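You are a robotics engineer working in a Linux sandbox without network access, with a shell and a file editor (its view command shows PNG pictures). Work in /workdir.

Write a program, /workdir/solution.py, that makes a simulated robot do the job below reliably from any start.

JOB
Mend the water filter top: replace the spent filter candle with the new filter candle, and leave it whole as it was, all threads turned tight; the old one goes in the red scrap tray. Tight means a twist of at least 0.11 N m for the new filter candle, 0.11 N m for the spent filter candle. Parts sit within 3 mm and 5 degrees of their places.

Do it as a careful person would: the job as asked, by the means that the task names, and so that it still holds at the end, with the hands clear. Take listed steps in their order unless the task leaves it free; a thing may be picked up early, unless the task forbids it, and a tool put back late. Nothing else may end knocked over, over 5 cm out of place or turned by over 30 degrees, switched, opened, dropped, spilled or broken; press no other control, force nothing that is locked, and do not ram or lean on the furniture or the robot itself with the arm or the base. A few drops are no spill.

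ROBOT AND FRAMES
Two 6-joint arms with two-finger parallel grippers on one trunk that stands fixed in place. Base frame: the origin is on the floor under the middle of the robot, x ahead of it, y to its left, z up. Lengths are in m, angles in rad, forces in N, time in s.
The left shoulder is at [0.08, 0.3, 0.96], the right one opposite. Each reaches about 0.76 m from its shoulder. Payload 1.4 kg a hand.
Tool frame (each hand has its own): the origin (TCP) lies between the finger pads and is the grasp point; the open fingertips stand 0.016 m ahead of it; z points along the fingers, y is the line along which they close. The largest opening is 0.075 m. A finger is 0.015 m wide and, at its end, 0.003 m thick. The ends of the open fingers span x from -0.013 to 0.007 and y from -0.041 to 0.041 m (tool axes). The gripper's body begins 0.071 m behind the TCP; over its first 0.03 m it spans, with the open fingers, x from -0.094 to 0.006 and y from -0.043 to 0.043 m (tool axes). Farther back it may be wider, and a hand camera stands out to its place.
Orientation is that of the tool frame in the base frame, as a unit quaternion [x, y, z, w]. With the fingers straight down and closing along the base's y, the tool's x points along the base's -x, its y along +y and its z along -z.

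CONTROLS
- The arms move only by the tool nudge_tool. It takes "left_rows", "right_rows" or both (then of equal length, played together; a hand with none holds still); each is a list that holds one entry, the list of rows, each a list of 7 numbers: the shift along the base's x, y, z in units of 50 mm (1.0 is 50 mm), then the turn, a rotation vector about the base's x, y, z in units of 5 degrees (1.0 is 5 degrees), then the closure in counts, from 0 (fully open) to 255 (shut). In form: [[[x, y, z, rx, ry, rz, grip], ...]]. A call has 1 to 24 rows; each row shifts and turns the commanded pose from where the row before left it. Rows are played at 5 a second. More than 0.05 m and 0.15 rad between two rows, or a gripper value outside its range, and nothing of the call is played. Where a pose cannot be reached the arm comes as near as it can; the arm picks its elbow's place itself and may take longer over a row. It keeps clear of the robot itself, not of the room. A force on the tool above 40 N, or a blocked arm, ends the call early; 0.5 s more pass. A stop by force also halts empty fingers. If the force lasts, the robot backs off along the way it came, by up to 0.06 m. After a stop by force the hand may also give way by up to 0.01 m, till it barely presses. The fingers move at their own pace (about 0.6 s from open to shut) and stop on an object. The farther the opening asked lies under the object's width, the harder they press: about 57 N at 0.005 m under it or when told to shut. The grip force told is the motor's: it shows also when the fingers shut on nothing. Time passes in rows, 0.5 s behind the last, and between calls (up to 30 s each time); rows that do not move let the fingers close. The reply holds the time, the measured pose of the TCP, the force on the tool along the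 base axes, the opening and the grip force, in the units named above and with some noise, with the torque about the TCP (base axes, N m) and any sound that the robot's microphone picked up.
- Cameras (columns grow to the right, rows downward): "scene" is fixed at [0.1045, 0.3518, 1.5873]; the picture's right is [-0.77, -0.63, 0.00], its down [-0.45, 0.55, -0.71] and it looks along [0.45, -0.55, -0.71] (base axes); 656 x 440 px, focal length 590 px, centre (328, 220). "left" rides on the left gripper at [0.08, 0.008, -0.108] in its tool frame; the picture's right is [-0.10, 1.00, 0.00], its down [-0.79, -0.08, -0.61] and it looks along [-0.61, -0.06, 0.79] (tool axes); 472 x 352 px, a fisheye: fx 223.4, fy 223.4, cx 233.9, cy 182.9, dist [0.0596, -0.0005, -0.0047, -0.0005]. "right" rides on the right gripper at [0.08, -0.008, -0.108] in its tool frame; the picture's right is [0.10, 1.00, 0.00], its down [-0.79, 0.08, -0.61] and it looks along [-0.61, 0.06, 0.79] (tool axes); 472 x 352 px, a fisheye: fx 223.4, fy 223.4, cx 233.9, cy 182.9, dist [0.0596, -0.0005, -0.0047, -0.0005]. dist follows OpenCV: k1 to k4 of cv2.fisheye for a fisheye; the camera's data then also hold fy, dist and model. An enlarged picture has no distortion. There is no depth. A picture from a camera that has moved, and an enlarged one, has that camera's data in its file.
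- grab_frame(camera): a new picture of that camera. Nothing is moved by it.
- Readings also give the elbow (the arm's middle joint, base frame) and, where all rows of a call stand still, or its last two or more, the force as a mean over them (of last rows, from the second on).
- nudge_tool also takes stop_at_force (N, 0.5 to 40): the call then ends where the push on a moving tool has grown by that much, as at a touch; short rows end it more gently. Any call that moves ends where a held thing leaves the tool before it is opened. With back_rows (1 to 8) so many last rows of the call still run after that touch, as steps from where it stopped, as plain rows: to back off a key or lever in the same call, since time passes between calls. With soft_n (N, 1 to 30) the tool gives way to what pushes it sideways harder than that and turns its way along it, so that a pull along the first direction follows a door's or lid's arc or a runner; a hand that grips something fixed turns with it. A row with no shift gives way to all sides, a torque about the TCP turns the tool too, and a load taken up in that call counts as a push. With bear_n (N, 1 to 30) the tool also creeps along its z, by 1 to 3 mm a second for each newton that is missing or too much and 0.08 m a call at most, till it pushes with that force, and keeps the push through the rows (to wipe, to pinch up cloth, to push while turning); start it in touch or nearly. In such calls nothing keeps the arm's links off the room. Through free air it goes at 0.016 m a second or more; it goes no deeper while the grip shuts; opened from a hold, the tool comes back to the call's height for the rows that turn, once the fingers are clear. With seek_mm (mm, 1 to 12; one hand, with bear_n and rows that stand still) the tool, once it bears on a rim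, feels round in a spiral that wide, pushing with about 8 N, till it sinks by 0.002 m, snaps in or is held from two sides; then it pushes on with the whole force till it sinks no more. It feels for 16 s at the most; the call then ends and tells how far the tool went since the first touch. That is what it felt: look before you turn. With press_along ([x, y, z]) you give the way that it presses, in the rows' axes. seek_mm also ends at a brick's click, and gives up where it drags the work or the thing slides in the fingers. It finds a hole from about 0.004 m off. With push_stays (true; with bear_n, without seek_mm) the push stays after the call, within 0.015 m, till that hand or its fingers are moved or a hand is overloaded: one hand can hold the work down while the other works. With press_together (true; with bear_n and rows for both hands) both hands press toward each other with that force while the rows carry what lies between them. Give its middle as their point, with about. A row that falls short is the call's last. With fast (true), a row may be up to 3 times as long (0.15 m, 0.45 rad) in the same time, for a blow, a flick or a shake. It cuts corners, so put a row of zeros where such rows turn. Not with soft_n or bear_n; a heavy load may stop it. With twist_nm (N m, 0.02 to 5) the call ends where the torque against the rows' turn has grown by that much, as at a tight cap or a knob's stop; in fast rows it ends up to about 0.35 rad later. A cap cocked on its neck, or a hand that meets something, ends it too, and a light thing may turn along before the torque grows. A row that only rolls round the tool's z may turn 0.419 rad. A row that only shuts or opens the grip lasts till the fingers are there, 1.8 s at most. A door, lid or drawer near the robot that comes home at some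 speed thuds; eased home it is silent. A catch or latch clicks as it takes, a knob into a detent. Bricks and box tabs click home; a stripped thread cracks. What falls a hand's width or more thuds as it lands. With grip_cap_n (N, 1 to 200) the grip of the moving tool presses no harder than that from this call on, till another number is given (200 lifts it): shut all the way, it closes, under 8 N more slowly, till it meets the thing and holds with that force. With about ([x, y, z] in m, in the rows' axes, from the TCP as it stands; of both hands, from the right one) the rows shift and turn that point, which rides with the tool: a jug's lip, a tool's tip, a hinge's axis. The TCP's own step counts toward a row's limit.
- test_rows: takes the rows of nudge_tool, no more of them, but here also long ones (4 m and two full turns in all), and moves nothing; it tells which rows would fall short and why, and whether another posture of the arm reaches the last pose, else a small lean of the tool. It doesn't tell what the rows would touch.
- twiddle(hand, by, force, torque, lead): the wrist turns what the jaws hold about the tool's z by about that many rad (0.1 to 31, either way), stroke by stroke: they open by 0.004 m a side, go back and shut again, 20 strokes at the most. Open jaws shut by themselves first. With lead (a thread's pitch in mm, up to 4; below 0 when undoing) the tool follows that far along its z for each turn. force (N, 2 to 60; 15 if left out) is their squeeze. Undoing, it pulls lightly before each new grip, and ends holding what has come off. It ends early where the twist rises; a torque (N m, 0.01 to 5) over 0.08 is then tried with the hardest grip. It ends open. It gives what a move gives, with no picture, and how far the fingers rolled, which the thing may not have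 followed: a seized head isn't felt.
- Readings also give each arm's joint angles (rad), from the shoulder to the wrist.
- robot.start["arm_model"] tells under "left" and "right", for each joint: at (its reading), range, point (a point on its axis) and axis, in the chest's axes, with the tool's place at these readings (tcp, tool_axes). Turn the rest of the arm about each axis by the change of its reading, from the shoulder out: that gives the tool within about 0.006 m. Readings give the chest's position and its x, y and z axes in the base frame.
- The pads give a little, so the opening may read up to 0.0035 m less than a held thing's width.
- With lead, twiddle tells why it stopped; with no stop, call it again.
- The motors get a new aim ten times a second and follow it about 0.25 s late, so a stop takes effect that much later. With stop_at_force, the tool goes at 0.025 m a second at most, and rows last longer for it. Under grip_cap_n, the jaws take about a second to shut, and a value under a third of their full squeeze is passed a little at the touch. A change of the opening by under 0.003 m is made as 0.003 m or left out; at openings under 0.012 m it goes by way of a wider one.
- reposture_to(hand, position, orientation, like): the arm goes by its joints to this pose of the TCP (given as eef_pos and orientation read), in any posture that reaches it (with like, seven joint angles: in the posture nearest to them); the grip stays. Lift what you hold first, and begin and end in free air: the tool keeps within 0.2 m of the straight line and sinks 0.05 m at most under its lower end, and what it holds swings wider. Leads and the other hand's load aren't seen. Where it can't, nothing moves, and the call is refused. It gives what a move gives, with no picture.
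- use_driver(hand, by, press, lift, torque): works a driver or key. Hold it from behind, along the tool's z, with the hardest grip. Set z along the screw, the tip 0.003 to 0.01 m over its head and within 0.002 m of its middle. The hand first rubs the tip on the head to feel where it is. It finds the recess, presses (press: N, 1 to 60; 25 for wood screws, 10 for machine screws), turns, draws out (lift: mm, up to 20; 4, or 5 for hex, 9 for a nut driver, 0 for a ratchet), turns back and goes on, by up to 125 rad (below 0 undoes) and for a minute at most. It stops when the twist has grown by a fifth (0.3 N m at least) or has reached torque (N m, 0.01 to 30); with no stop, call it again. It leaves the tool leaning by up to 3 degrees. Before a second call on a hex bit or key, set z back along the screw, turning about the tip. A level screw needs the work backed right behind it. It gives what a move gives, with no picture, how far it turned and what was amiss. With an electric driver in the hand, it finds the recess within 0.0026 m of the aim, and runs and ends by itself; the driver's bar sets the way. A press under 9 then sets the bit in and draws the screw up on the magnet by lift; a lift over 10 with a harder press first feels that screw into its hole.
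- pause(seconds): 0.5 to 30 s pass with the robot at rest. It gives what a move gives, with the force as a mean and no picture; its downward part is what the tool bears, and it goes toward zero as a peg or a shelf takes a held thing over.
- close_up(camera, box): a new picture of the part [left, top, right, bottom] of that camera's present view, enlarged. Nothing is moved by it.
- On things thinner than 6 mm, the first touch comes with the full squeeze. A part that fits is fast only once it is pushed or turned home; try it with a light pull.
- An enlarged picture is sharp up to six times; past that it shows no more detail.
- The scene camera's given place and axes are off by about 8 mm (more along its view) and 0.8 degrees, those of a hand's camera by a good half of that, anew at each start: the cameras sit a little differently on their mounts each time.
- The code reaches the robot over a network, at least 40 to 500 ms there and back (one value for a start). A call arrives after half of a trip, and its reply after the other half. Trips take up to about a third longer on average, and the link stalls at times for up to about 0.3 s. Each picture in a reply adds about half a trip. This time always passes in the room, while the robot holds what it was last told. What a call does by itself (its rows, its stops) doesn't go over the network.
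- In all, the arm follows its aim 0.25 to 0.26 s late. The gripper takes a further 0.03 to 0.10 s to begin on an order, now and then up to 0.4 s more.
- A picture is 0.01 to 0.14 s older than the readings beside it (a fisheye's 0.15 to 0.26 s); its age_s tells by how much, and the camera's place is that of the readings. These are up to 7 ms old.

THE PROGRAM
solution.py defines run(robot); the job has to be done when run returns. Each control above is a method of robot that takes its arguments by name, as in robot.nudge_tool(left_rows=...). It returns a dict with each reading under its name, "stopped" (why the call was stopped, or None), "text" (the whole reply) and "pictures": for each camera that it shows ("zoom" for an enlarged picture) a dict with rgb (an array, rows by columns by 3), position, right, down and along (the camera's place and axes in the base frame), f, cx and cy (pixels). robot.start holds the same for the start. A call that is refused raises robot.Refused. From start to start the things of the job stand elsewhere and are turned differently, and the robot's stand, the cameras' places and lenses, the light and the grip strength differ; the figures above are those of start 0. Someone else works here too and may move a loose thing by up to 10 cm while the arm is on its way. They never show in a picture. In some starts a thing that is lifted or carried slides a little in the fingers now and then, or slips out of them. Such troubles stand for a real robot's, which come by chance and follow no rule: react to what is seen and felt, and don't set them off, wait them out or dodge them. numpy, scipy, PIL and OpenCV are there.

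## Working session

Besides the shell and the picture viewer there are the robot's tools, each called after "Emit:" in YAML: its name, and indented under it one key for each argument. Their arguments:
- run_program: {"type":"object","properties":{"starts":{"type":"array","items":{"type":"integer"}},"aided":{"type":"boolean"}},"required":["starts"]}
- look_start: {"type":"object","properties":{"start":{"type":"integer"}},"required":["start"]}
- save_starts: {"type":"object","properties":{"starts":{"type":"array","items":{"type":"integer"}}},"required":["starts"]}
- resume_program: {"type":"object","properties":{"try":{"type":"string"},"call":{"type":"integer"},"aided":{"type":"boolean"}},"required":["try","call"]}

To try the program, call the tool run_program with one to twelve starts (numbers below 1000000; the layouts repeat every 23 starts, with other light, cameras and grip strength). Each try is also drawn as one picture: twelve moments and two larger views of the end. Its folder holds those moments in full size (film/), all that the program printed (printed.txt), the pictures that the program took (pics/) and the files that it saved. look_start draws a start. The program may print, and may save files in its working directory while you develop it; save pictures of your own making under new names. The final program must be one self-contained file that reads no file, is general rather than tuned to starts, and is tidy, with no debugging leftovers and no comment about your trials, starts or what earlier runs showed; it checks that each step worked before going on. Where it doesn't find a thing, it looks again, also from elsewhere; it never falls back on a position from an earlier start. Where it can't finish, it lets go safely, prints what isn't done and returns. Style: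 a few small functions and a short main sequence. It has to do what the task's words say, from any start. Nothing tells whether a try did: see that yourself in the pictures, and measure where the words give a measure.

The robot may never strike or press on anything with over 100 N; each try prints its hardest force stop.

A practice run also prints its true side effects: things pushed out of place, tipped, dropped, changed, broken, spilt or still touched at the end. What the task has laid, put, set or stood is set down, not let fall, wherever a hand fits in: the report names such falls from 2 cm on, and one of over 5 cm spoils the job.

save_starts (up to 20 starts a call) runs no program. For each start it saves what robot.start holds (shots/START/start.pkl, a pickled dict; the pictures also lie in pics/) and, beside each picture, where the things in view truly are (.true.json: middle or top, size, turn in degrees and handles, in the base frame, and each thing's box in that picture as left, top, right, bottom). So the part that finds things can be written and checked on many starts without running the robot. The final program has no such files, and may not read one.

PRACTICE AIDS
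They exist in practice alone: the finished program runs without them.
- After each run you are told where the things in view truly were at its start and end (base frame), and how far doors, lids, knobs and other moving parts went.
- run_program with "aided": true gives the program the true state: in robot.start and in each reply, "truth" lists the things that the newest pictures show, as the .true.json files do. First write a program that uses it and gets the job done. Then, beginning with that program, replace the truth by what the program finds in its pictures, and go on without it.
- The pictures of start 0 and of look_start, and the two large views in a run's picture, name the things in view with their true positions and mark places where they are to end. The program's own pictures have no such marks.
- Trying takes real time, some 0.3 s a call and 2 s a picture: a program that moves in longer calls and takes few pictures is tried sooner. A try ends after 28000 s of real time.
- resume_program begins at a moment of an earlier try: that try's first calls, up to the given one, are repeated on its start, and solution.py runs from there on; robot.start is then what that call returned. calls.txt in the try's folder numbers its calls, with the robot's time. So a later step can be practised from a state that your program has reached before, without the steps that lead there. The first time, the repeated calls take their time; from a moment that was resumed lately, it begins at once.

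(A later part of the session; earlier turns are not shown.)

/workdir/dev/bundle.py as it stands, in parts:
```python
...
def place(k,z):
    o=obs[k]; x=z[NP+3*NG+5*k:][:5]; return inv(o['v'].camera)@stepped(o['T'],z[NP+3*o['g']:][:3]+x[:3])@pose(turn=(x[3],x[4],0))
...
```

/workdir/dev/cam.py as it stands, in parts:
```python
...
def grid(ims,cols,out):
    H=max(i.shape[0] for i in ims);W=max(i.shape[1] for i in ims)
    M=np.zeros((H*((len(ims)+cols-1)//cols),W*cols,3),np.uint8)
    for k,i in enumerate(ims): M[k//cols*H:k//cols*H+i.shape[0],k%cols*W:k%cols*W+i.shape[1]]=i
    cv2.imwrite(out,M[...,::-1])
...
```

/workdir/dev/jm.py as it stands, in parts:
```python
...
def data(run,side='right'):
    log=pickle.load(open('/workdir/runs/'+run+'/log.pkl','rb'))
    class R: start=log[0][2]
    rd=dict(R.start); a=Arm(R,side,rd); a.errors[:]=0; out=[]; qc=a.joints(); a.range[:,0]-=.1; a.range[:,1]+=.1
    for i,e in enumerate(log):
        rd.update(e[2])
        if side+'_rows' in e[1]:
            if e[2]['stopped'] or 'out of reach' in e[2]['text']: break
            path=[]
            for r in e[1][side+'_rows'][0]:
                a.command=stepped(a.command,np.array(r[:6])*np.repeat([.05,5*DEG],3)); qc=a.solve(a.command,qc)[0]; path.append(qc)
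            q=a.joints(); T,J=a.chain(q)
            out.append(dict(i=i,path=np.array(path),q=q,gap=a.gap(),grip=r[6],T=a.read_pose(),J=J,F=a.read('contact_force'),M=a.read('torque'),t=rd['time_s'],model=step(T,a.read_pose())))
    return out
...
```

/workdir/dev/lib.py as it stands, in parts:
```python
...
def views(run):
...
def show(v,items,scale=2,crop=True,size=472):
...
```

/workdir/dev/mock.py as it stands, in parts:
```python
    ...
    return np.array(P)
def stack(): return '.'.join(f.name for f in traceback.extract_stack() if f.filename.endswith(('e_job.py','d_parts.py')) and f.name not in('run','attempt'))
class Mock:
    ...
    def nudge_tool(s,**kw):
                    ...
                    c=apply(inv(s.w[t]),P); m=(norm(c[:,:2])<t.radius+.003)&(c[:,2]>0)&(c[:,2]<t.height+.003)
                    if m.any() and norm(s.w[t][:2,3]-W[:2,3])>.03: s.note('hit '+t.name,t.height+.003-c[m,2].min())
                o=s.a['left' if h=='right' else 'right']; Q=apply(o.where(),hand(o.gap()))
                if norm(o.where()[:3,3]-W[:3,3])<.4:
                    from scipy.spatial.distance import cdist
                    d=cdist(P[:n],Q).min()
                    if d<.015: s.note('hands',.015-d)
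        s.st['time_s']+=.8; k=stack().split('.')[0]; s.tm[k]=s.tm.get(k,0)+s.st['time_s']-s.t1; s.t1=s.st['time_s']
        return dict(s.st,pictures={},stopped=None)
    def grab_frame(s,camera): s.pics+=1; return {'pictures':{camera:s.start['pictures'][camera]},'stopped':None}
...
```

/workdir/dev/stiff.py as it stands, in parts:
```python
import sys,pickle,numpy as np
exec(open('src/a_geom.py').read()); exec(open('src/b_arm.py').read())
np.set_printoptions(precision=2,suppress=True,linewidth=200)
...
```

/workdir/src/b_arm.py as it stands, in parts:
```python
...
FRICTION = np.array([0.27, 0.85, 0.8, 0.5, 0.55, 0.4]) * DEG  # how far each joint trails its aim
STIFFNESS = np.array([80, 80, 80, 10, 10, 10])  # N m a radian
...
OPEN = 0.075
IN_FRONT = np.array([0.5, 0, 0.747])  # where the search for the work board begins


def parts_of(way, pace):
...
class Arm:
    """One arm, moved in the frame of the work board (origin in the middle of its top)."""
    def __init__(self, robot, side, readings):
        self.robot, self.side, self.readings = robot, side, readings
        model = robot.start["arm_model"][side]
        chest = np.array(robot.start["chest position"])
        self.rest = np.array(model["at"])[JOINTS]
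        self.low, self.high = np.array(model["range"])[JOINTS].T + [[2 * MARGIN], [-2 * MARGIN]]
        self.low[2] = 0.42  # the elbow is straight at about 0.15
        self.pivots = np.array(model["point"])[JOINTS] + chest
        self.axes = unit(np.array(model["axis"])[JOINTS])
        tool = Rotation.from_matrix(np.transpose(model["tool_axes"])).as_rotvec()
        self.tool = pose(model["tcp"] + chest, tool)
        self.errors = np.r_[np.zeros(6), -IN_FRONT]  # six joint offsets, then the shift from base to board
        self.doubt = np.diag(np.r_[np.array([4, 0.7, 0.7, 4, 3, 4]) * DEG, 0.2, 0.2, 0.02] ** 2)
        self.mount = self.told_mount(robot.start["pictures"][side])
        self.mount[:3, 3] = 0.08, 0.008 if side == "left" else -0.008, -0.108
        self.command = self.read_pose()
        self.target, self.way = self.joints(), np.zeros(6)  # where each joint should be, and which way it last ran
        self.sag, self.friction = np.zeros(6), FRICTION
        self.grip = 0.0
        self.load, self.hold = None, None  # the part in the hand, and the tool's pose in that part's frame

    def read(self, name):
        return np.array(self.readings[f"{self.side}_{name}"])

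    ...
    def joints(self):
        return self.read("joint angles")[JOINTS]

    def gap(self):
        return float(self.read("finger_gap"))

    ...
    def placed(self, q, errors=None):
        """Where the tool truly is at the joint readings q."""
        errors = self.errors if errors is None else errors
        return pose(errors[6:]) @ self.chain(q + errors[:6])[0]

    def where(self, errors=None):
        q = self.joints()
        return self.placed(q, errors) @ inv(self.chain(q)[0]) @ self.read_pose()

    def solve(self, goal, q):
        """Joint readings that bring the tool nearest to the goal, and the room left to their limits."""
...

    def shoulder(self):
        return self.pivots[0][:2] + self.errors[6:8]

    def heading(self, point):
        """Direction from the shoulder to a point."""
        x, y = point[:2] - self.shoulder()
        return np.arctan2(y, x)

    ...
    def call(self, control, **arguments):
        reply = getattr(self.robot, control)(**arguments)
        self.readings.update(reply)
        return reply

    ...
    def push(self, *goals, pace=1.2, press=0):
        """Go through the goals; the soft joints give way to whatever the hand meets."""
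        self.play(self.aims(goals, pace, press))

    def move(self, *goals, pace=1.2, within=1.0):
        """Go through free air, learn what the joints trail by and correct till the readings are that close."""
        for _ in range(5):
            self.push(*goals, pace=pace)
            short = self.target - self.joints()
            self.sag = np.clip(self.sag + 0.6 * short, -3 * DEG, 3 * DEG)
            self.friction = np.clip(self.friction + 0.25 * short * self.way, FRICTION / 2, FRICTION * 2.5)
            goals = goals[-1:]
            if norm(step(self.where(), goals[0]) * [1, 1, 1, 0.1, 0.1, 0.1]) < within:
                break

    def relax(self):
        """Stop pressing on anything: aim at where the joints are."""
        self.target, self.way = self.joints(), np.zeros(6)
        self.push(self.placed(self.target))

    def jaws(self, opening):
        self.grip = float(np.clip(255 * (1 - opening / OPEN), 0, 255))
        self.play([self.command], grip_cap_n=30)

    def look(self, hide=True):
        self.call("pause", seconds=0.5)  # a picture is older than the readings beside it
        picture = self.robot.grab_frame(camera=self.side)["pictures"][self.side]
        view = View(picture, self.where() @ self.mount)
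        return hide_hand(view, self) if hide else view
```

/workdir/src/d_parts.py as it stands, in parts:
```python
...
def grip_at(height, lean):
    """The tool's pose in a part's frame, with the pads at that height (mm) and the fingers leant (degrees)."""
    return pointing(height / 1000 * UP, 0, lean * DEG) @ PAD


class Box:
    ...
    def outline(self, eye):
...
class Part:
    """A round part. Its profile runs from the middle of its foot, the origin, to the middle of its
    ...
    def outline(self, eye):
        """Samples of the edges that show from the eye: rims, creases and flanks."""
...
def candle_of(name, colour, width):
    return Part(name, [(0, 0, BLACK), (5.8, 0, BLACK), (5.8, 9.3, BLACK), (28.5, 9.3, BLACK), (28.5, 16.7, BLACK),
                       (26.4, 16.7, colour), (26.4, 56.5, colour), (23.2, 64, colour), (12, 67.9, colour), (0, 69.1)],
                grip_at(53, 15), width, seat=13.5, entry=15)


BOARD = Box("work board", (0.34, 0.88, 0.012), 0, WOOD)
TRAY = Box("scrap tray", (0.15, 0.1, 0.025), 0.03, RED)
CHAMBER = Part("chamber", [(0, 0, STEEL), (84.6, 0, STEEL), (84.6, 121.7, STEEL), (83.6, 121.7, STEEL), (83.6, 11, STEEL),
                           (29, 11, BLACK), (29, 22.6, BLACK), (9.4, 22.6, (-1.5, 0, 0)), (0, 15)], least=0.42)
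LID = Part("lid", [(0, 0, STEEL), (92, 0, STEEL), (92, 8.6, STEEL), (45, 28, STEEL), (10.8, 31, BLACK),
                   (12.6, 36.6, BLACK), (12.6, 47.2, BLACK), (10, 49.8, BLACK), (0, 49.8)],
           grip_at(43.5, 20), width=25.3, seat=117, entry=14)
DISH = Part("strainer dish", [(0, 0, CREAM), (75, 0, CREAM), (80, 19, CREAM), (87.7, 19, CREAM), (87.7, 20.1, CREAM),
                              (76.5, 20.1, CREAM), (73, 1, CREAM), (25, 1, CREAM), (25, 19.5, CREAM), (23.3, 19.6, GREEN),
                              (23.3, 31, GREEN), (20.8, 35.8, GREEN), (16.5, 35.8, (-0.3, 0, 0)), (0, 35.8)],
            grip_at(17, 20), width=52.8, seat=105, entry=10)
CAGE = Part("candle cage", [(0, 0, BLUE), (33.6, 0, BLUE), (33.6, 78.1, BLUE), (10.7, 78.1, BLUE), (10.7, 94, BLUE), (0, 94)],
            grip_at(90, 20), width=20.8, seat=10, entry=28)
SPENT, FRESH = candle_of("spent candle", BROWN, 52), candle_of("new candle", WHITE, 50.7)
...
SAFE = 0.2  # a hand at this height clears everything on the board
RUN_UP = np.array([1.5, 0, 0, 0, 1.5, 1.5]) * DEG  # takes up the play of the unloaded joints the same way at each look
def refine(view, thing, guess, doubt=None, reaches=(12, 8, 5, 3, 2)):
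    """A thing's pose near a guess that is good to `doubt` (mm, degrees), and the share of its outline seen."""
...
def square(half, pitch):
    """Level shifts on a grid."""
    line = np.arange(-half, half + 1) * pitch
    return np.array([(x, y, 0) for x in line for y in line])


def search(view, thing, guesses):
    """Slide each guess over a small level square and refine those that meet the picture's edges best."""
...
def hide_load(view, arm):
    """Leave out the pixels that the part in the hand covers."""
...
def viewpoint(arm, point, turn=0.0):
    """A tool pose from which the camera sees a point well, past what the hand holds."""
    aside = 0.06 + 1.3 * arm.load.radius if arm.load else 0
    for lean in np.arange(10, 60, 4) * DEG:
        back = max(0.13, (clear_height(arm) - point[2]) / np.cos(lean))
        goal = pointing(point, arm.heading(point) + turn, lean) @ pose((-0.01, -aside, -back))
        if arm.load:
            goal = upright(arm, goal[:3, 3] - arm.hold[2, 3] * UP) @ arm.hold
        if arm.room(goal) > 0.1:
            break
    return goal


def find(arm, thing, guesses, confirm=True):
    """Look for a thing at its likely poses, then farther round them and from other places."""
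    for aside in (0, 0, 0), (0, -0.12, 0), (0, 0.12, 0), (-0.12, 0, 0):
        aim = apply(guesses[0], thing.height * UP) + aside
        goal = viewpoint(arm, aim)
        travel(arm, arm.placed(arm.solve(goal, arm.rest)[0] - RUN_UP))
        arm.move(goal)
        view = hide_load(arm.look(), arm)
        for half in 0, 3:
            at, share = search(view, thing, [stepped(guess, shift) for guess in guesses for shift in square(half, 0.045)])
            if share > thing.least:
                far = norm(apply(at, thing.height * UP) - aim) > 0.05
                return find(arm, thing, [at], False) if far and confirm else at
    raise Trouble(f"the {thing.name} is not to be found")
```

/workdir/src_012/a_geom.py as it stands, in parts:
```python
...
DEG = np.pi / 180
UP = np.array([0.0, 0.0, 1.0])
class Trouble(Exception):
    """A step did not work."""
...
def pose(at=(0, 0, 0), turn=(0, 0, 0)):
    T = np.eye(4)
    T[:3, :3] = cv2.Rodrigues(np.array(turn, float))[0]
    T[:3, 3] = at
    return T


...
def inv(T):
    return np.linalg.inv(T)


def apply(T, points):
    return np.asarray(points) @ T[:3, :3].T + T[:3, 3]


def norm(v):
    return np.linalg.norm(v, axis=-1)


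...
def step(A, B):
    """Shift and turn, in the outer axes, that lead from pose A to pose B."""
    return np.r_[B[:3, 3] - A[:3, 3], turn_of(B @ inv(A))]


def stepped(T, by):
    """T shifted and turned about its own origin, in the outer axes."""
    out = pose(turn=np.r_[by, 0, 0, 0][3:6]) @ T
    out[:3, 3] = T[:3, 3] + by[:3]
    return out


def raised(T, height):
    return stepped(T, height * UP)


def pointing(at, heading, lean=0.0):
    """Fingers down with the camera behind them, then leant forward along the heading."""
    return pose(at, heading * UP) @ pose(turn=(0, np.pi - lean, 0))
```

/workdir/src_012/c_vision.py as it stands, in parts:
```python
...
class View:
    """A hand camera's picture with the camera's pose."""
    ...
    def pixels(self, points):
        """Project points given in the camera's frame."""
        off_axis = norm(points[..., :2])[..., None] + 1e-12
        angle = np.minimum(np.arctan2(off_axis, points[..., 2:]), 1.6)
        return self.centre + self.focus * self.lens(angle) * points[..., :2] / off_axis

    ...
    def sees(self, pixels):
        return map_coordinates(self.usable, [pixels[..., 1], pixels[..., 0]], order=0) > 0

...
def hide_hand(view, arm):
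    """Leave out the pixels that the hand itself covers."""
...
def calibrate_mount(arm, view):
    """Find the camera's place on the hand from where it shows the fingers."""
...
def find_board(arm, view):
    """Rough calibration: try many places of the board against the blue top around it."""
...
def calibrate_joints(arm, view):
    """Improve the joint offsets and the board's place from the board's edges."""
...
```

```bash
cd /workdir; python3 - <<'E'
import re
def sub(f,a,b,n=1):
    s=open(f).read(); assert s.count(a)>=1,(f,a); open(f,'w').write(s.replace(a,b) if n==0 else s.replace(a,b,n))
f='src/b_arm.py'
sub(f,"""IN_FRONT = np.array([0.5, 0, 0.747])  # where the search for the work board begins
""","""IN_FRONT = np.array([0.5, 0, 0.747])  # where the search for the work board begins
WAITING = np.array([0.3, 0.3, 1.02])  # where the left hand waits, and the right one opposite
""")
sub(f,"""        self.robot, self.side, self.readings = robot, side, readings
""","""        self.robot, self.side, self.readings = robot, side, readings
        self.mirror = np.array([1, 1 if side == "left" else -1, 1])
""")
sub(f,"""        self.mount[:3, 3] = 0.08, 0.008 if side == "left" else -0.008, -0.108
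""","""        self.mount[:3, 3] = self.mirror * (0.08, 0.008, -0.108)
""")
sub(f,"""    def shoulder(self):""","""    def home(self):
        return pointing(self.mirror * WAITING + self.errors[6:], 0)

    def carried(self):
        \"\"\"The pose of the part in the hand.\"\"\"
        return self.where() @ inv(self.hold)

    def shoulder(self):""")
sub(f,"""        for _ in range(5):
            self.push(*goals, pace=pace)
            short = self.target - self.joints()
            self.sag = np.clip(self.sag + 0.6 * short, -3 * DEG, 3 * DEG)
            self.friction = np.clip(self.friction + 0.25 * short * self.way, FRICTION / 2, FRICTION * 2.5)
            goals = goals[-1:]
            if norm(step(self.where(), goals[0]) * [1, 1, 1, 0.1, 0.1, 0.1]) < within:""","""        for _ in range(7):
            self.push(*goals, pace=pace)
            short = self.target - self.joints()
            self.sag = np.clip(self.sag + 0.5 * short, -3 * DEG, 3 * DEG)
            self.friction = np.clip(self.friction + 0.2 * short * self.way, FRICTION / 2, FRICTION * 2.5)
            goals = goals[-1:]
            if norm(step(self.where(), goals[0]) * [1, 1, 0.4, 0.03, 0.03, 0.03]) < within:""")
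f='src/d_parts.py'
sub(f,"grip_at(53, 15), width","grip_at(53, 20), width")
sub(f,"grip_at(43.5, 20)","grip_at(43.5, 30)")
sub(f,"grip_at(17, 20)","grip_at(17, 30)")
sub(f,"grip_at(90, 20)","grip_at(90, 30)")
sub(f,"if arm.room(goal) > 0.1:","if arm.room(goal) > 0.05:")
sub(f,"""def find(arm, thing, guesses, confirm=True):""","""def look_from(arm, goal):
    travel(arm, arm.placed(arm.solve(goal, arm.rest)[0] - RUN_UP))
    arm.move(goal)
    return hide_load(arm.look(), arm)


def find(arm, thing, guesses, confirm=True):""")
sub(f,"""        goal = viewpoint(arm, aim)
        travel(arm, arm.placed(arm.solve(goal, arm.rest)[0] - RUN_UP))
        arm.move(goal)
        view = hide_load(arm.look(), arm)
""","""        view = look_from(arm, viewpoint(arm, aim))
""")
E
cat > src/e_job.py <<'E'


# ---------------------------------------------------------------- handling

ASIDE = np.array([(0, 0, 0), (2, 0, 0), (-2, 0, 0), (0, 2, 0), (0, -2, 0)]) / 1000  # where a part that stands high is tried


def upright(arm, point, turn=0.0):
    """The pose of a standing part that faces away from the arm's shoulder."""
    return pose(point, (arm.heading(point) + turn) * UP)


def lying(point, heading):
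    """The pose of a candle on its side over a point, with its dome toward the heading."""
    return pose(point + 0.027 * UP, heading * UP) @ pose(turn=(0, 94.5 * DEG, 0)) @ pose(-0.0345 * UP)


def seat_of(arm, part, chamber):
    return upright(arm, chamber[:3, 3] * [1, 1, 0] + part.seat * UP)


def clear_height(arm):
    """The tool's height at which the hand and its load pass over the chamber."""
    return max(0.14, arm.load.seat + 0.04) + arm.load.grip[2, 3] if arm.load else SAFE


def travel(arm, goal, **options):
    """Go up, across and down."""
    ends = arm.placed(arm.target), goal
    level = clear_height(arm) if norm(step(*ends)[:2]) > 0.08 else max(T[2, 3] for T in ends)
    arm.move(*[raised(T, level - T[2, 3]) for T in ends if T[2, 3] < level - 0.01], goal, **options)


def opening_for(part):
    return max(part.width + 0.013, 0.05)


def close_on(arm, part, at, grip):
    """Grip a part; the fingers bring it into the plane between them."""
    arm.move(at @ grip, pace=0.5, within=0.0013)
    arm.jaws(0)
    if abs(arm.gap() - part.width) > 0.003:
        raise Trouble(f"the fingers missed the {part.name}")
    arm.load, arm.hold = part, stepped(grip, step(grip, inv(at) @ arm.where()) * [1, 0, 1, 0, 1, 0])


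def pick(arm, part, at, grip, away=0.04 * UP):
    """Stop short of a part, look where it is, and grip it."""
    arm.jaws(opening_for(part))
    for _ in range(3):
        travel(arm, stepped(at @ grip, away), within=0.003)
        seen, share = search(arm.look(), part, [at])
        if share < 0.7 * part.least:
            raise Trouble(f"the {part.name} is not where it was")
        shift = step(at, seen)[:3]
        at = seen if abs(at[2, 2]) < 0.5 else stepped(at, shift)
        if norm(shift) < 0.008:
            break
    close_on(arm, part, at, grip)
    return at


def take(arm, part, places):
    """Find a standing part and grip it, unless it is in the hand."""
    if not arm.load:
        places[part] = find(arm, part, [upright(arm, places[part][:3, 3])])
        places[part] = pick(arm, part, upright(arm, places[part][:3, 3]), part.grip)


def check_hold(arm):
    """Measure how the part sits in the fingers; returns the rest of the picture."""
    part, view = arm.load, arm.look()
    if abs(arm.gap() - part.width) > 0.004:
        raise Trouble(f"the {part.name} has left the fingers")
    swing = 0.7 if part in (SPENT, FRESH) else 3  # a candle's outline hardly shows its lean
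    at, share = refine(view, part, arm.carried(), (3, 1, 4, 0.7, swing, 0.1))
    if share > 0.7 * part.least:
        arm.hold = inv(at) @ arm.where()
    return hide_load(view, arm)


def hover(arm, goal, height):
    travel(arm, raised(goal, height) @ arm.hold, within=0.003)
    return check_hold(arm)


def insert(arm, goal):
    """Line the held part up and lower it till it is just over its goal; tells whether it got there."""
    tool = raised(goal, 0.0015) @ arm.hold
    arm.move(raised(tool, arm.load.entry), pace=0.5, within=0.0015)
    arm.push(tool, pace=0.25)
    if arm.where()[2, 3] > tool[2, 3] + 0.008:
        return False
    if norm(step(arm.where(), tool)[:2]) > 0.001:
        arm.move(tool, within=0.0012)
    return True


def let_go(arm, away=0.045 * UP):
    opening = opening_for(arm.load) if arm.load else min(arm.gap() + 0.013, OPEN)
    here, arm.load = arm.where(), None
    arm.jaws(opening)
    arm.move(stepped(here, away), pace=0.6)


def set_down(arm, goal, places):
    """Lower the held part till it rests, let go and see that it stays."""
    part, tool = arm.load, goal @ arm.hold
    arm.move(raised(tool, 0.015), pace=0.5, within=0.004)
    arm.push(raised(tool, -0.001), pace=0.25, press=1)
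    arm.relax()
    places[part] = arm.carried()
    let_go(arm)
    places[part], share = refine(arm.look(), part, places[part], (5, 5, 4, 3, 3, 0.1))
    if share < 0.7 * part.least:
        raise Trouble(f"the {part.name} has not stayed where it was put")


def free_spot(arm, part, places, wish):
    """The level spot nearest to the wish that has room round it and is easy to reach."""
    spots = square(50, 0.01) + [0, round(wish[1], 2), 0]
    beside = abs(spots[:, 1]) > BOARD.size[1] / 2 + part.radius + 0.012
    spots[beside, 2] = -BOARD.size[2]
    free = (beside | (abs(spots[:, 1]) < BOARD.size[1] / 2 - 0.025)) & (abs(spots[:, 0] + 0.025) < 0.12)
    free &= norm(spots[:, :2] - arm.shoulder()) > 0.27
    for thing, at in places.items():
        if thing is not part:
            free &= norm(spots[:, :2] - at[:2, 3]) > thing.radius + part.radius + 0.015
    for spot in sorted(spots[free], key=lambda spot: norm(spot - wish)):
        if arm.room(upright(arm, spot) @ part.grip) > 0.12:
            return spot
    raise Trouble(f"there is no room for the {part.name}")


def set_aside(arm, places):
    """Stand the held part beside the chamber."""
    goal = upright(arm, free_spot(arm, arm.load, places, places[CHAMBER][:3, 3] + PARKING[arm.load]))
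    hover(arm, goal, 0.025)
    set_down(arm, goal, places)


def line_up(arm, places):
    """Hold a candle or the cage over the chamber and look at both; returns the part's seat."""
    view = hover(arm, seat_of(arm, arm.load, places[CHAMBER]), 0.09)
    at, share = search(view, CHAMBER, [places[CHAMBER]])
    if share < CHAMBER.least:
        raise Trouble("the chamber is not where it was")
    return seat_of(arm, arm.load, at)


# ---------------------------------------------------------------- turning the candle

STROKES = 6  # half turns that the thread takes
TIGHT = 0.15  # N m, with a margin over what is asked


def headings(start, end):
    return np.linspace(start, end, int(abs(end - start) / 8) + 2)[1:] * DEG


def twist(arm, axis, start, end, press):
    """Turn the held candle, pressing down so that the chamber stays; returns the torque that bends the wrist."""
    arm.push(*[upright(arm, axis, turn) @ arm.hold for turn in headings(start, end)], press=press)
    return abs(arm.target - arm.joints())[5] * STIFFNESS[5]


def regrip(arm, axis, start, end):
    """Open, swing back round the standing candle and grip it again."""
    part, arm.load = arm.load, None
    arm.relax()
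    arm.jaws(opening_for(part))
    arm.move(*[upright(arm, axis, turn) @ part.grip for turn in headings(start, end)])
    close_on(arm, part, upright(arm, axis, end * DEG), part.grip)


def comes_off(arm, axis):
    """Pull lightly at the candle, and lift it if it feels free; set it back unless the chamber is seen to stay."""
    arm.relax()
    here, sag, chamber = arm.where(), arm.sag, pose(axis * [1, 1, 0])
    arm.push(raised(here, 0.014), pace=0.4)
    arm.call("pause", seconds=0.5)
    if arm.read("contact_force")[2] > -4.5:
        arm.move(raised(here, 0.04), pace=0.4, within=0.003)
        view = hide_load(arm.look(), arm)
        stays, follows = (search(view, CHAMBER, [raised(chamber, rise)]) for rise in (0, 0.04))
        if max(stays, follows, key=lambda found: found[1])[0][2, 3] < 0.02:
            return True
    arm.sag = sag
    arm.push(here, pace=0.4)
    return False


# ---------------------------------------------------------------- the steps

PARKING = {LID: (-0.14, -0.34, 0), DISH: (-0.11, -0.15, 0), CAGE: (-0.14, 0, 0)}  # wished for, from the chamber
SIDE_GRIPS = [grip_at(36, lean) for lean in (115, 107)]
END_FOR_END = pose(0.072 * UP, (np.pi, 0, 0))
MEETING = pose((0.42, 0, 0.93), (40 * DEG, 0, 0)) @ pose(turn=-75 * DEG * UP)  # the candle's pose, base frame


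def calibrate(arm, places, other):
    """Learn the camera's place on the hand, the joints' offsets and the board's place."""
    for hand in other, arm:
        travel(hand, hand.home())
    if places:
        arm.errors[6:], arm.doubt[6:, 6:] = other.errors[6:], np.eye(3) * 0.02 ** 2
    calibrate_mount(arm, arm.look(hide=False))
    find_board(arm, arm.look())
    seen = 0
    for x, y, turn in (-0.12, 0.15, 0), (-0.06, 0.33, 60), (-0.06, 0.33, -60):
        goal = viewpoint(arm, arm.mirror * (x, y, 0), arm.mirror[1] * turn * DEG) @ pose(-0.04 * UP)
        seen += calibrate_joints(arm, look_from(arm, goal))
    if seen < 2:
        raise Trouble("the work board is not to be made out")


def survey(arm, places):
    """Find the tray, and the filter top by its lid."""
    places[TRAY] = find(arm, TRAY, [pose((0, 0.05, 0), turn * UP) for turn in np.arange(0, 180, 12) * DEG])
    places[LID] = find(arm, LID, [pose((0, -BOARD.size[1] / 4, LID.seat))])
    places[CHAMBER] = pose(places[LID][:3, 3] * [1, 1, 0])


def follow_chamber(arm, places, top):
    """Look again where the chamber stands, by the thing that is uppermost in it."""
    shift = step(places[top], find(arm, top, [places[top]]))[:3] * [1, 1, 0]
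    for thing in {top, CHAMBER}:
        places[thing] = stepped(places[thing], shift)


def take_out(arm, places, part):
    places.setdefault(part, seat_of(arm, part, places[CHAMBER]))
    take(arm, part, places)
    if places[part][2, 3] > part.seat - 0.006:
        places[CHAMBER] = pose(places[part][:3, 3] * [1, 1, 0])


def lift_out(arm, places, part):
    """Lift a part off its seat and stand it beside the chamber."""
    take_out(arm, places, part)
    set_aside(arm, places)


def unscrew(arm, places):
    take_out(arm, places, SPENT)
    axis, start, press = seat_of(arm, SPENT, places[CHAMBER])[:3, 3], 0, 12
    for stroke in range(2 * STROKES):
        press = 12 if twist(arm, axis, start, 90, press) > TIGHT else 2
        if stroke >= STROKES and comes_off(arm, axis):
            return arm.move(upright(arm, axis + 0.06 * UP) @ arm.hold)
        axis, start = axis + min(0.001, SPENT.seat + 0.006 - axis[2]) * UP, -90
        regrip(arm, axis, 90, -90)
    raise Trouble("the spent candle does not come off")


def scrap(arm, places):
    """Stand the spent candle in the tray, tipped onto its stub and the edge of its foot."""
    take(arm, SPENT, places)
    places[TRAY] = find(arm, TRAY, [places[TRAY]])
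    goal = upright(arm, places[TRAY][:3, 3] * [1, 1, 0]) @ pose((0.013, 0, 0.0065), (0, -22 * DEG, 0))
    if refine(hover(arm, goal, 0.035), TRAY, places[TRAY])[1] < 0.7 * TRAY.least:
        raise Trouble("the scrap tray is not where it was")
    set_down(arm, goal, places)


def best_grip(arm, at, flip=np.eye(4)):
    """The side grip on a lying candle that leaves the joints most room: that room, the candle's pose, the grip."""
    options = [(at @ pose(turn=spin * DEG * UP), flip @ grip, abs(spin)) for spin in (0, 15, -15) for grip in SIDE_GRIPS]
    return max(((min(arm.room(at @ grip, raised(at @ grip, 0.045)), 0.25) - spin / 200, at, grip) for at, grip, spin in options),
               key=lambda option: option[0])


def fetch(arm, places):
    """Pick up the new candle with the camera at its stub's end; turn it round first where that is out of reach."""
    for _ in range(3):
        point = apply(places[FRESH], 0.0345 * UP) * [1, 1, 0] if FRESH in places else np.array([0, 0.28, 0])
        places[FRESH] = find(arm, FRESH, [lying(point, turn) for turn in np.arange(0, 360, 20) * DEG])
        room, at, grip = best_grip(arm, places[FRESH])
        if room > 0.01:
            pick(arm, FRESH, at, grip, 0.05 * UP)
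            return arm.move(raised(arm.where(), 0.06), pace=0.6)
        pick(arm, FRESH, *best_grip(arm, places[FRESH], END_FOR_END)[1:], 0.05 * UP)
        spot = free_spot(arm, FRESH, places, np.array([-0.01, 0.3, 0]))
        goals = [lying(spot, arm.heading(spot) + turn * DEG) for turn in (80, -80, 95, -95)]
        goal = max(goals, key=lambda goal: min(arm.room(goal @ arm.hold), best_grip(arm, goal)[0]))
        arm.move(raised(arm.where(), 0.05), pace=0.6)
        arm.move(*arm.swing(raised(goal, 0.05) @ arm.hold))
        set_down(arm, goal, places)
    raise Trouble("the new candle lies out of reach")


def hand_over(taker, places, giver):
    """The right hand takes the new candle by its dome, with its fingers across those of the left."""
    if not giver.load:
        fetch(giver, places)
    giver.move(*giver.swing(pose(giver.errors[6:]) @ MEETING @ giver.hold), within=0.004)
    check_hold(giver)
    at = giver.carried() @ pose(turn=90 * DEG * UP)
    taker.move(*taker.swing(stepped(at @ FRESH.grip, 0.08 * at[:3, 2])))
    pick(taker, FRESH, at, FRESH.grip, 0.035 * at[:3, 2])
    let_go(giver, -0.07 * giver.where()[:3, 2])
    giver.move(*giver.swing(giver.home()))
    taker.move(*taker.swing(viewpoint(taker, places[CHAMBER][:3, 3] + CHAMBER.height * UP)))


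def start_thread(arm, places, other):
    """Set the new candle's stub into the hole and give a quarter turn, till a pull shows that the thread has taken."""
    if not arm.load:
        hand_over(arm, places, other)
    follow_chamber(arm, places, CHAMBER)
    for aside in ASIDE:
        seat = line_up(arm, places)[:3, 3]
        axis = seat + aside + 0.006 * UP
        if insert(arm, upright(arm, axis)):
            twist(arm, axis, 0, -90, press=5)
            if not comes_off(arm, seat):
                places[FRESH] = upright(arm, axis)
                return let_go(arm, 0.03 * UP)
    raise Trouble("the thread of the new candle does not take")


def tighten(arm, places):
    """Screw the candle down, the last of it in small steps, till the torque has grown and stays so."""
    take(arm, FRESH, places)
    axis, start, torques = seat_of(arm, FRESH, places[FRESH])[:3, 3] + 0.005 * UP, 0, []
    for stroke in range(2 * STROKES):
        size = start + 90 if stroke < STROKES - 1 else 9
        for end in range(start - size, -91, -size):
            torques.append(twist(arm, axis, end + size, end, press=5))
            tight = min(np.median(torques), 0.08) + TIGHT
            if torques[-1] > tight and twist(arm, axis, end, end - 3, press=10) > tight:
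                arm.relax()
                return let_go(arm, 0.03 * UP)
        axis, start = axis - min(0.001, axis[2] - FRESH.seat) * UP, 90
        regrip(arm, axis, -90, 90)
    raise Trouble("the new candle does not get tight")


def check_candle(arm, places):
    """See that the new candle stands screwed down; it marks the middle of the chamber."""
    places[FRESH] = find(arm, FRESH, [seat_of(arm, FRESH, places[FRESH])])
    places[CHAMBER] = pose(places[FRESH][:3, 3] * [1, 1, 0])


def put_back(arm, places, part, below):
    """Bring a part back to its seat, over the one below it."""
    if arm.load:
        set_aside(arm, places)
        follow_chamber(arm, places, below)
    take(arm, part, places)
    if part is CAGE:
        goal = line_up(arm, places)
    else:
        marker = DISH if part is LID else CHAMBER
        goal = seat_of(arm, part, find(arm, marker, [places[marker]]))
    if norm(step(places[CHAMBER], goal)[:2]) > 0.012:
        raise Trouble("the chamber is not where it was")
    if part is not CAGE:
        goal = seat_of(arm, part, places[CHAMBER])
        hover(arm, goal, part.entry + 0.015)
    seat_part(arm, places, goal)


def seat_part(arm, places, goal):
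    part = arm.load
    if not any(insert(arm, stepped(goal, aside)) for aside in ASIDE):
        raise Trouble(f"the {part.name} does not go down")
    places[part] = goal
    let_go(arm)


def centre(arm, places, part):
    """Look how a part sits in the chamber, and shift it till it is in the middle."""
    seat = seat_of(arm, part, places[CHAMBER])
    for _ in range(6):
        if not arm.load:
            places[part] = find(arm, part, [seat])
            miss = step(places[part], seat)
            if norm(miss[:2]) < 0.0019 and abs(miss[2]) < 0.006 and norm(miss[3:5]) < 4 * DEG:
                return
            at = pick(arm, part, upright(arm, places[part][:3, 3]), part.grip)
            goal = seat_of(arm, part, stepped(at, miss))
        else:
            goal = seat
        seat_part(arm, places, goal)
    raise Trouble(f"the {part.name} does not sit right")


def back_off(arm, places):
    """After a failed step: lift a part that is under way, and let go of anything else."""
    part = arm.load
    under_way = part and norm(step(places[part], arm.carried())[:3]) > 0.012
    if under_way and abs(arm.gap() - part.width) < 0.004:
        return arm.move(raised(arm.where(), 0.03), pace=0.5)
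    if under_way:
        places[part] = upright(arm, arm.carried()[:3, 3] * [1, 1, 0])
    if part or arm.grip == 255:
        let_go(arm)


def attempt(task, arms, places):
    for tries_left in 2, 1, 0:
        try:
            return task()
        except Trouble as trouble:
            print(trouble)
            for arm in arms:
                back_off(arm, places)
            if not tries_left:
                raise


def withdraw(arm, places):
    """Set down what the hand still holds, and take the hand away."""
    try:
        if arm.load:
            set_aside(arm, places)
        travel(arm, arm.home())
    except (Trouble, arm.robot.Refused) as trouble:
        print(f"The {arm.side} hand is not clear: {trouble}")


def run(robot):
    readings, places = dict(robot.start), {}
    left, right = arms = Arm(robot, "left", readings), Arm(robot, "right", readings)
    steps = [
        ("set up the right arm", calibrate, right, left),
        ("find the filter top", survey, right),
        ("take off the lid", lift_out, right, LID),
        ("take out the dish", lift_out, right, DISH),
        ("take out the cage", lift_out, right, CAGE),
        ("unscrew the spent candle", unscrew, right),
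        ("put it in the scrap tray", scrap, right),
        ("set up the left arm", calibrate, left, right),
        ("fit the new candle", start_thread, right, left),
        ("screw it tight", tighten, right),
        ("check it", check_candle, right),
        ("put back the cage", put_back, right, CAGE, FRESH),
        ("centre the cage", centre, right, CAGE),
        ("put back the dish", put_back, right, DISH, CAGE),
        ("centre the dish", centre, right, DISH),
        ("put back the lid", put_back, right, LID, DISH),
        ("centre the lid", centre, right, LID),
    ]
    try:
        while steps:
            _, task, arm, *more = steps[0]
            attempt(lambda: task(arm, places, *more), arms, places)
            del steps[0]
    except (Trouble, robot.Refused) as trouble:
        print(f"Stopped: {trouble}. Not done:", "; ".join(name for name, *_ in steps))
    for arm in arms:
        withdraw(arm, places)
E
sed -i 's/PARKING\[arm.load\]/PARKING.get(arm.load, (0, 0.3, 0))/' src/e_job.py
python3 - <<'E'
s=open('/workdir/dev/mock.py').read()
s=s.replace("return dict(s.st,pictures={},stopped=None)","""s.st['right_contact_force']=[0,0,-7 if s.a['right'].held in s.thread else -1]
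        return dict(s.st,pictures={},stopped=None,text='')""")
s=s.replace("if f.name not in","if f.name not in").replace("not in('run','attempt')","not in('run','attempt','<lambda>')")
open('/workdir/dev/mock.py','w').write(s)
E
for i in 0 1 2 3 4 5 6 7 8 9 10; do (timeout 550 python3 dev/mock.py $i > tmp/m$i.txt 2>&1 &) ; done; nproc; sleep 150; cat tmp/m?.txt tmp/m10.txt
```

```text
2
== 0 time 575 calls 280 pics 60 {'new c': [-3.0, -199.0, 21.0], 'lid': [-3.0, -199.0, 119.0], 'strai': [-3.0, -199.0, 107.0], 'candl': [-3.0, -199.0, 12.0], 'spent': [-3.0, -8.0, 6.0]}
{'calibrate': 41, 'survey': 13, 'lift_out': 66, 'unscrew': 117, 'scrap': 13, 'start_thread': 90, 'tighten': 132, 'check_candle': 5, 'put_back': 70, 'centre': 24, 'withdraw': 4}
    put_back.find unseen strainer dish 0.536
== 1 time 581 calls 280 pics 60 {'new c': [-3.0, -200.0, 21.0], 'lid': [-3.0, -200.0, 119.0], 'strai': [-3.0, -200.0, 107.0], 'candl': [-3.0, -200.0, 12.0], 'spent': [29.0, 84.0, 5.0]}
    put_back.find unseen chamber 0.504
    put_back.find unseen strainer dish 0.575
== 2 time 583 calls 282 pics 61 {'new c': [-3.0, -200.0, 21.0], 'lid': [-3.0, -200.0, 119.0], 'strai': [-3.0, -200.0, 107.0], 'candl': [-3.0, -200.0, 12.0], 'spent': [-62.0, 134.0, 5.0]}
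    put_back.find unseen chamber 0.504
    put_back.find unseen strainer dish 0.575
== 3 time 547 calls 266 pics 57 {'new c': [-3.0, -199.0, 21.0], 'lid': [-3.0, -199.0, 119.0], 'strai': [-3.0, -199.0, 107.0], 'candl': [-3.0, -199.0, 12.0], 'spent': [-33.0, 82.0, 6.0]}
    put_back.find unseen strainer dish 0.533
== 4 time 539 calls 262 pics 55 {'new c': [-3.0, -199.0, 21.0], 'lid': [-3.0, -199.0, 119.0], 'strai': [-3.0, -199.0, 107.0], 'candl': [-3.0, -199.0, 12.0], 'spent': [12.0, 57.0, 6.0]}
    put_back.find unseen strainer dish 0.533
== 5 time 551 calls 266 pics 57 {'new c': [-3.0, -199.0, 21.0], 'lid': [-3.0, -199.0, 119.0], 'strai': [-3.0, -199.0, 107.0], 'candl': [-3.0, -199.0, 12.0], 'spent': [-77.0, 137.0, 6.0]}
    put_back.find unseen strainer dish 0.583
== 6 time 546 calls 266 pics 57 {'new c': [-3.0, -199.0, 21.0], 'lid': [-3.0, -199.0, 119.0], 'strai': [-3.0, -199.0, 107.0], 'candl': [-3.0, -199.0, 12.0], 'spent': [62.0, 16.0, 5.0]}
    put_back.find unseen strainer dish 0.533
== 7 time 549 calls 264 pics 56 {'new c': [-3.0, -200.0, 21.0], 'lid': [-3.0, -200.0, 119.0], 'strai': [-3.0, -200.0, 107.0], 'candl': [-3.0, -200.0, 12.0], 'spent': [44.0, 57.0, 6.0]}
    scrap.set_down hit candle cage 0.003
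    scrap.set_down.let_go hit candle cage 0.003
    put_back.find unseen chamber 0.606
    put_back.find unseen strainer dish 0.651
== 8 time 573 calls 277 pics 59 {'new c': [-3.0, -199.0, 21.0], 'lid': [-3.0, -199.0, 119.0], 'strai': [-3.0, -199.0, 107.0], 'candl': [-3.0, -199.0, 12.0], 'spent': [8.0, -8.0, 6.0]}
    put_back.find unseen chamber 0.507
    put_back.find unseen strainer dish 0.580
== 9 time 578 calls 280 pics 60 {'new c': [-3.0, -199.0, 21.0], 'lid': [-3.0, -199.0, 119.0], 'strai': [-3.0, -199.0, 107.0], 'candl': [-3.0, -199.0, 12.0], 'spent': [-59.0, 122.0, 6.0]}
    put_back.find unseen strainer dish 0.536
== 10 time 555 calls 266 pics 59 {'new c': [1.0, -200.0, 21.0], 'lid': [1.0, -200.0, 119.0], 'strai': [1.0, -200.0, 107.0], 'candl': [0.0, -200.0, 12.0], 'spent': [61.0, 138.0, 6.0]}
    put_back.find unseen strainer dish 0.527
```

```bash
cd /workdir; cat > tmp/vp.py <<'E'
exec(open('/workdir/dev/lib.py').read())
import types
st=pickle.load(open('/workdir/shots/0/start.pkl','rb')); R=types.SimpleNamespace(start=st)
a=Arm(R,'right',dict(st))
def up(p,t=0): return pose(p,(a.heading(p)+t)*UP)
for load,thing in ((LID,DISH),(DISH,CHAMBER),(SPENT,TRAY),(FRESH,CHAMBER)):
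  for B in ((.397,-.16),(.397,-.01),(.547,-.11)):
    a.errors[6:]=-np.r_[B,.747]; a.load=load; a.hold=load.grip; a.readings['right_finger_gap']=load.width
    T=pose((0,-.2,thing.seat)) if thing is not TRAY else pose((0,.05,0)); point=apply(T,thing.height*UP); out=[]
    H=max(0.14, load.seat + 0.04)
    for back in (0,.04,.08,.12):
      for aside in (.06+1.3*load.radius,.08+1.5*load.radius):
        p=apply(pose(point*[1,1,0],a.heading(point)*UP),[-back,-aside,H]); 
        for aim in (0,1):
          g=(up(p) if aim else pose(p,a.heading(point)*UP))@load.grip
          v=View(st['pictures']['right'],g@a.mount); hide_hand(v,a); hide_load(v,a)
          S=inv(v.camera)@T; o=thing.outline(inv(S)[:3,3]); out.append('%.2f'%v.sees(v.pixels(apply(S,o[:,:3]))).mean())
        out[-1]+='(%.2f)'%a.room(up(p)@load.grip)
      out.append('|')
    print(load.name[:4],B,*out)
E
python3 tmp/vp.py; grep -h "refit.find SEE \(chamber\|straine\)" runs/012_start{26,28,33,34}/dev.txt | awk '{print $5,$6}' | tr '\n' ';'
```

```text
lid (0.397, -0.16) 0.68 0.37(0.83) 0.75 0.18(0.82) | 0.79 0.46(0.84) 0.88 0.23(0.84) | 0.76 0.60(0.83) 0.92 0.26(0.84) | 0.77 0.73(0.79) 0.94 0.27(0.82) |
lid (0.397, -0.01) 0.68 0.37(0.83) 0.75 0.18(0.82) | 0.79 0.47(0.84) 0.88 0.23(0.84) | 0.76 0.62(0.83) 0.92 0.28(0.84) | 0.77 0.74(0.81) 0.94 0.31(0.83) |
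lid (0.547, -0.11) 0.68 0.44(0.63) 0.75 0.24(0.56) | 0.79 0.62(0.72) 0.88 0.43(0.69) | 0.76 0.69(0.78) 0.92 0.54(0.76) | 0.77 0.83(0.82) 0.94 0.64(0.80) |
stra (0.397, -0.16) 0.33 0.35(0.99) 0.35 0.31(0.98) | 0.61 0.34(0.88) 0.51 0.37(0.96) | 0.57 0.35(0.76) 0.65 0.40(0.84) | 0.53 0.35(0.65) 0.62 0.42(0.73) |
stra (0.397, -0.01) 0.33 0.35(0.98) 0.35 0.32(0.97) | 0.61 0.34(0.90) 0.51 0.38(0.98) | 0.57 0.34(0.78) 0.65 0.42(0.86) | 0.53 0.35(0.67) 0.62 0.44(0.75) |
stra (0.547, -0.11) 0.33 0.34(0.78) 0.35 0.39(0.74) | 0.61 0.32(0.87) 0.51 0.46(0.84) | 0.57 0.33(0.93) 0.65 0.47(0.91) | 0.53 0.46(0.97) 0.62 0.46(0.96) |
spen (0.397, -0.16) 0.94 0.78(0.60) 0.98 0.69(0.59) | 0.82 0.93(0.63) 0.93 0.93(0.63) | 0.72 0.91(0.65) 0.83 1.00(0.65) | 0.59 0.93(0.64) 0.70 1.00(0.65) |
spen (0.397, -0.01) 0.98 0.84(0.39) 1.00 0.81(0.37) | 0.76 0.88(0.51) 0.91 1.00(0.49) | 0.68 0.84(0.58) 0.80 1.00(0.57) | 0.59 0.82(0.63) 0.65 1.00(0.62) |
spen (0.547, -0.11) 0.94 0.81(-0.09) 0.97 0.80(-0.11) | 0.82 0.91(0.28) 0.93 1.00(0.21) | 0.73 0.86(0.45) 0.84 1.00(0.43) | 0.59 0.83(0.54) 0.72 1.00(0.53) |
new  (0.397, -0.16) 0.86 0.72(0.64) 0.98 0.71(0.63) | 0.75 0.86(0.65) 0.80 0.96(0.65) | 0.62 0.78(0.64) 0.68 1.00(0.64) | 0.56 0.73(0.61) 0.60 1.00(0.62) |
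new  (0.397, -0.01) 0.86 0.72(0.63) 0.98 0.72(0.63) | 0.75 0.85(0.65) 0.80 0.96(0.65) | 0.62 0.78(0.64) 0.68 1.00(0.65) | 0.56 0.73(0.61) 0.60 1.00(0.63) |
new  (0.547, -0.11) 0.86 0.83(0.36) 0.98 0.76(0.34) | 0.75 0.83(0.49) 0.80 1.00(0.47) | 0.62 0.72(0.57) 0.68 1.00(0.56) | 0.56 0.66(0.62) 0.60 0.90(0.61) |
chamber 0.46;straine 0.86;straine 0.84;straine 0.80;straine 0.82;straine 0.81;chamber 0.50;straine 0.84;straine 0.82;straine 0.83;straine 0.84;straine 0.82;chamber 0.54;straine 0.85;straine 0.83;straine 0.83;straine 0.83;straine 0.78;chamber 0.48;straine 0.87;straine 0.86;straine 0.87;straine 0.86;straine 0.76;chamber 0.51;straine 0.84;straine 0.78;
```

```bash
cd /workdir; cat > tmp/rim.py <<'E'
exec(open('/workdir/dev/lib.py').read())
np.set_printoptions(precision=1)
RIM=Part("chamber",[(0,0,STEEL),(84.6,0,STEEL),(84.6,121.7,STEEL),(0,121.7)])
ims=[]
for s in (26,27,28,30,32,33,34):
    run=f'/workdir/runs/012_start{s}'; V=views(run); F=pickle.load(open(run+'/extra.pkl','rb'))['fits']
    L=pickle.load(open(run+'/log.pkl','rb')); B=[t for t in L[0][2]['truth'] if t['name']=='filter work board'][0]['centre']
    for i,n,T,sh,g,us,tr in F:
        tag=V[i].tag
        if n=='chamber' and 'find' in tag:
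            v=V[i]; v.usable=np.unpackbits(us)[:v.usable.size].reshape(v.usable.shape); c=(np.array(tr['centre'])-B)*[1,1,0]; out=[]
            for P in CHAMBER,RIM:
                A,s_=search(v,P,[pose(c+[.004,.004,0])]); out.append('%.2f %s'%(s_,(A[:3,3]-c)*1000))
                out.append('wrong '+' '.join('%.2f'%search(v,P,[pose(c+d)])[1] for d in([.07,0,0],[0,.07,0],[-.07,0,0],[0,-.07,0])))
            print(s,tag,*out,sep=' | ')
            if 'refit.find' in tag: ims.append(show(v,[(RIM,A)],scale=1,crop=False))
grid(ims[:8],4,'/workdir/tmp/a.png')
E
python3 tmp/rim.py | sed -E 's/ +/ /g; s/\[ /[/g; s/ \]/]/g'
```

```text
26 | 250 screw_in.follow_chamber.find right | 0.80 [1. 3.4 -0.4] | wrong 0.20 0.30 0.27 0.24 | 0.75 [1.7 5.2 -2.] | wrong 0.23 0.29 0.27 0.31
26 | 346 refit.follow_chamber.find right | 0.70 [-1.6 4.1 -2.2] | wrong 0.19 0.24 0.22 0.27 | 0.82 [-3.2 3.9 -2.1] | wrong 0.29 0.39 0.39 0.39
26 | 377 refit.follow_chamber.find right | 0.55 [-2.4 2.1 -2.5] | wrong 0.16 0.22 0.20 0.28 | 0.72 [-3.4 2.7 -2.6] | wrong 0.24 0.40 0.31 0.47
26 | 391 refit.find right | 0.48 [7.9 4.4 -2.4] | wrong 0.25 0.22 0.19 0.27 | 0.30 [19.6 -13.4 -1.1] | wrong 0.34 0.31 0.21 0.38
27 | 256 screw_in.follow_chamber.find right | 0.69 [3.3 1.1 -1.9] | wrong 0.22 0.30 0.29 0.31 | 0.63 [3.8 2.9 -3.2] | wrong 0.25 0.37 0.30 0.37
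27 | 473 refit.follow_chamber.find right | 0.60 [1.4 4.3 -2.1] | wrong 0.24 0.24 0.25 0.26 | 0.63 [3.6 4. -3.9] | wrong 0.28 0.40 0.31 0.45
27 | 560 refit.follow_chamber.find right | 0.58 [-0.8 3. -0.6] | wrong 0.23 0.30 0.24 0.26 | 0.65 [2.2 2.7 -3.] | wrong 0.23 0.26 0.28 0.43
28 | 234 screw_in.follow_chamber.find right | 0.72 [2.7 4.1 -1.7] | wrong 0.26 0.29 0.24 0.22 | 0.69 [5.1 4.4 -3.6] | wrong 0.32 0.40 0.34 0.25
28 | 323 refit.follow_chamber.find right | 0.67 [-1.1 3.6 -2.7] | wrong 0.16 0.24 0.19 0.31 | 0.75 [-2.8 2.3 -2.5] | wrong 0.24 0.31 0.33 0.41
28 | 358 refit.follow_chamber.find right | 0.57 [-0.3 0.5 -3.6] | wrong 0.21 0.32 0.24 0.26 | 0.68 [-0.8 1. -4.] | wrong 0.22 0.40 0.22 0.45
28 | 373 refit.find right | 0.53 [6.2 0.4 0.4] | wrong 0.27 0.38 0.36 0.22 | 0.95 [6.2 6.5 -2.4] | wrong 0.35 0.44 0.38 0.40
28 | 494 refit.follow_chamber.find right | 0.53 [-0.3 2.5 -3.4] | wrong 0.20 0.24 0.25 0.30 | 0.73 [-2.8 2.4 -2.9] | wrong 0.22 0.38 0.13 0.54
28 | 513 refit.find right | 0.53 [5.7 -0.2 0.7] | wrong 0.28 0.33 0.38 0.21 | 0.83 [2.2 -0.2 2.5] | wrong 0.34 0.50 0.43 0.28
30 | 231 screw_in.follow_chamber.find right | 0.68 [2.1 5.5 -0.] | wrong 0.29 0.34 0.32 0.30 | 0.66 [2.3 6.3 -1.2] | wrong 0.42 0.38 0.37 0.30
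32 | 251 screw_in.follow_chamber.find right | 0.76 [1.6 2.7 -1.3] | wrong 0.23 0.26 0.30 0.27 | 0.69 [2.2 4.7 -3.] | wrong 0.32 0.26 0.39 0.28
32 | 428 refit.follow_chamber.find right | 0.57 [-2.2 1.2 -3.3] | wrong 0.18 0.32 0.20 0.26 | 0.69 [15.3 2.9 -8.7] | wrong 0.24 0.44 0.24 0.45
32 | 465 refit.follow_chamber.find right | 0.58 [-2.5 1.2 -3.9] | wrong 0.17 0.27 0.31 0.32 | 0.67 [11.7 2.2 -8.4] | wrong 0.22 0.46 0.32 0.49
32 | 484 refit.find right | 0.53 [1.6 -2.7 4.6] | wrong 0.29 0.27 0.39 0.33 | 0.74 [4.7 -5.6 5.8] | wrong 0.48 0.39 0.53 0.36
32 | 611 refit.follow_chamber.find right | 0.59 [-1.6 1.9 -4.3] | wrong 0.22 0.33 0.24 0.31 | 0.58 [-1.2 3. -5.8] | wrong 0.19 0.44 0.25 0.49
32 | 630 refit.find right | 0.52 [2.8 -1.9 4.4] | wrong 0.32 0.35 0.38 0.27 | 0.77 [5.7 6. -2.1] | wrong 0.39 0.53 0.48 0.36
33 | 239 screw_in.follow_chamber.find right | 0.78 [1.4 5. -1.4] | wrong 0.28 0.34 0.28 0.21 | 0.70 [6.6 5.4 -5.] | wrong 0.38 0.28 0.32 0.21
33 | 362 refit.follow_chamber.find right | 0.64 [-1.2 4.8 -2.4] | wrong 0.17 0.24 0.19 0.25 | 0.63 [-1.1 3.8 -3.2] | wrong 0.27 0.41 0.34 0.28
33 | 399 refit.follow_chamber.find right | 0.57 [0.8 4.3 -2.6] | wrong 0.20 0.25 0.25 0.26 | 0.69 [0.8 2.4 -3.4] | wrong 0.26 0.31 0.18 0.38
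33 | 414 refit.find right | 0.55 [-3.3 3.1 3.4] | wrong 0.25 0.32 0.27 0.21 | 0.88 [3.6 6.7 -2.3] | wrong 0.33 0.42 0.51 0.15
34 | 243 screw_in.follow_chamber.find right | 0.73 [3.7 3. -2.] | wrong 0.29 0.30 0.26 0.20 | 0.70 [5.9 3.5 -4.1] | wrong 0.40 0.38 0.17 0.24
34 | 333 refit.follow_chamber.find right | 0.64 [-0.7 1.5 -2.5] | wrong 0.16 0.30 0.24 0.21 | 0.76 [-3.5 1.5 -1.9] | wrong 0.25 0.47 0.24 0.40
34 | 371 refit.follow_chamber.find right | 0.59 [-2.7 -0.1 -3.] | wrong 0.16 0.26 0.22 0.33 | 0.75 [-1.2 -1.3 -4.] | wrong 0.25 0.41 0.22 0.52
34 | 391 refit.find right | 0.49 [6.2 -1.2 0.] | wrong 0.24 0.33 0.36 0.25 | 0.73 [4.9 1.3 -0.4] | wrong 0.37 0.39 0.37 0.41
```

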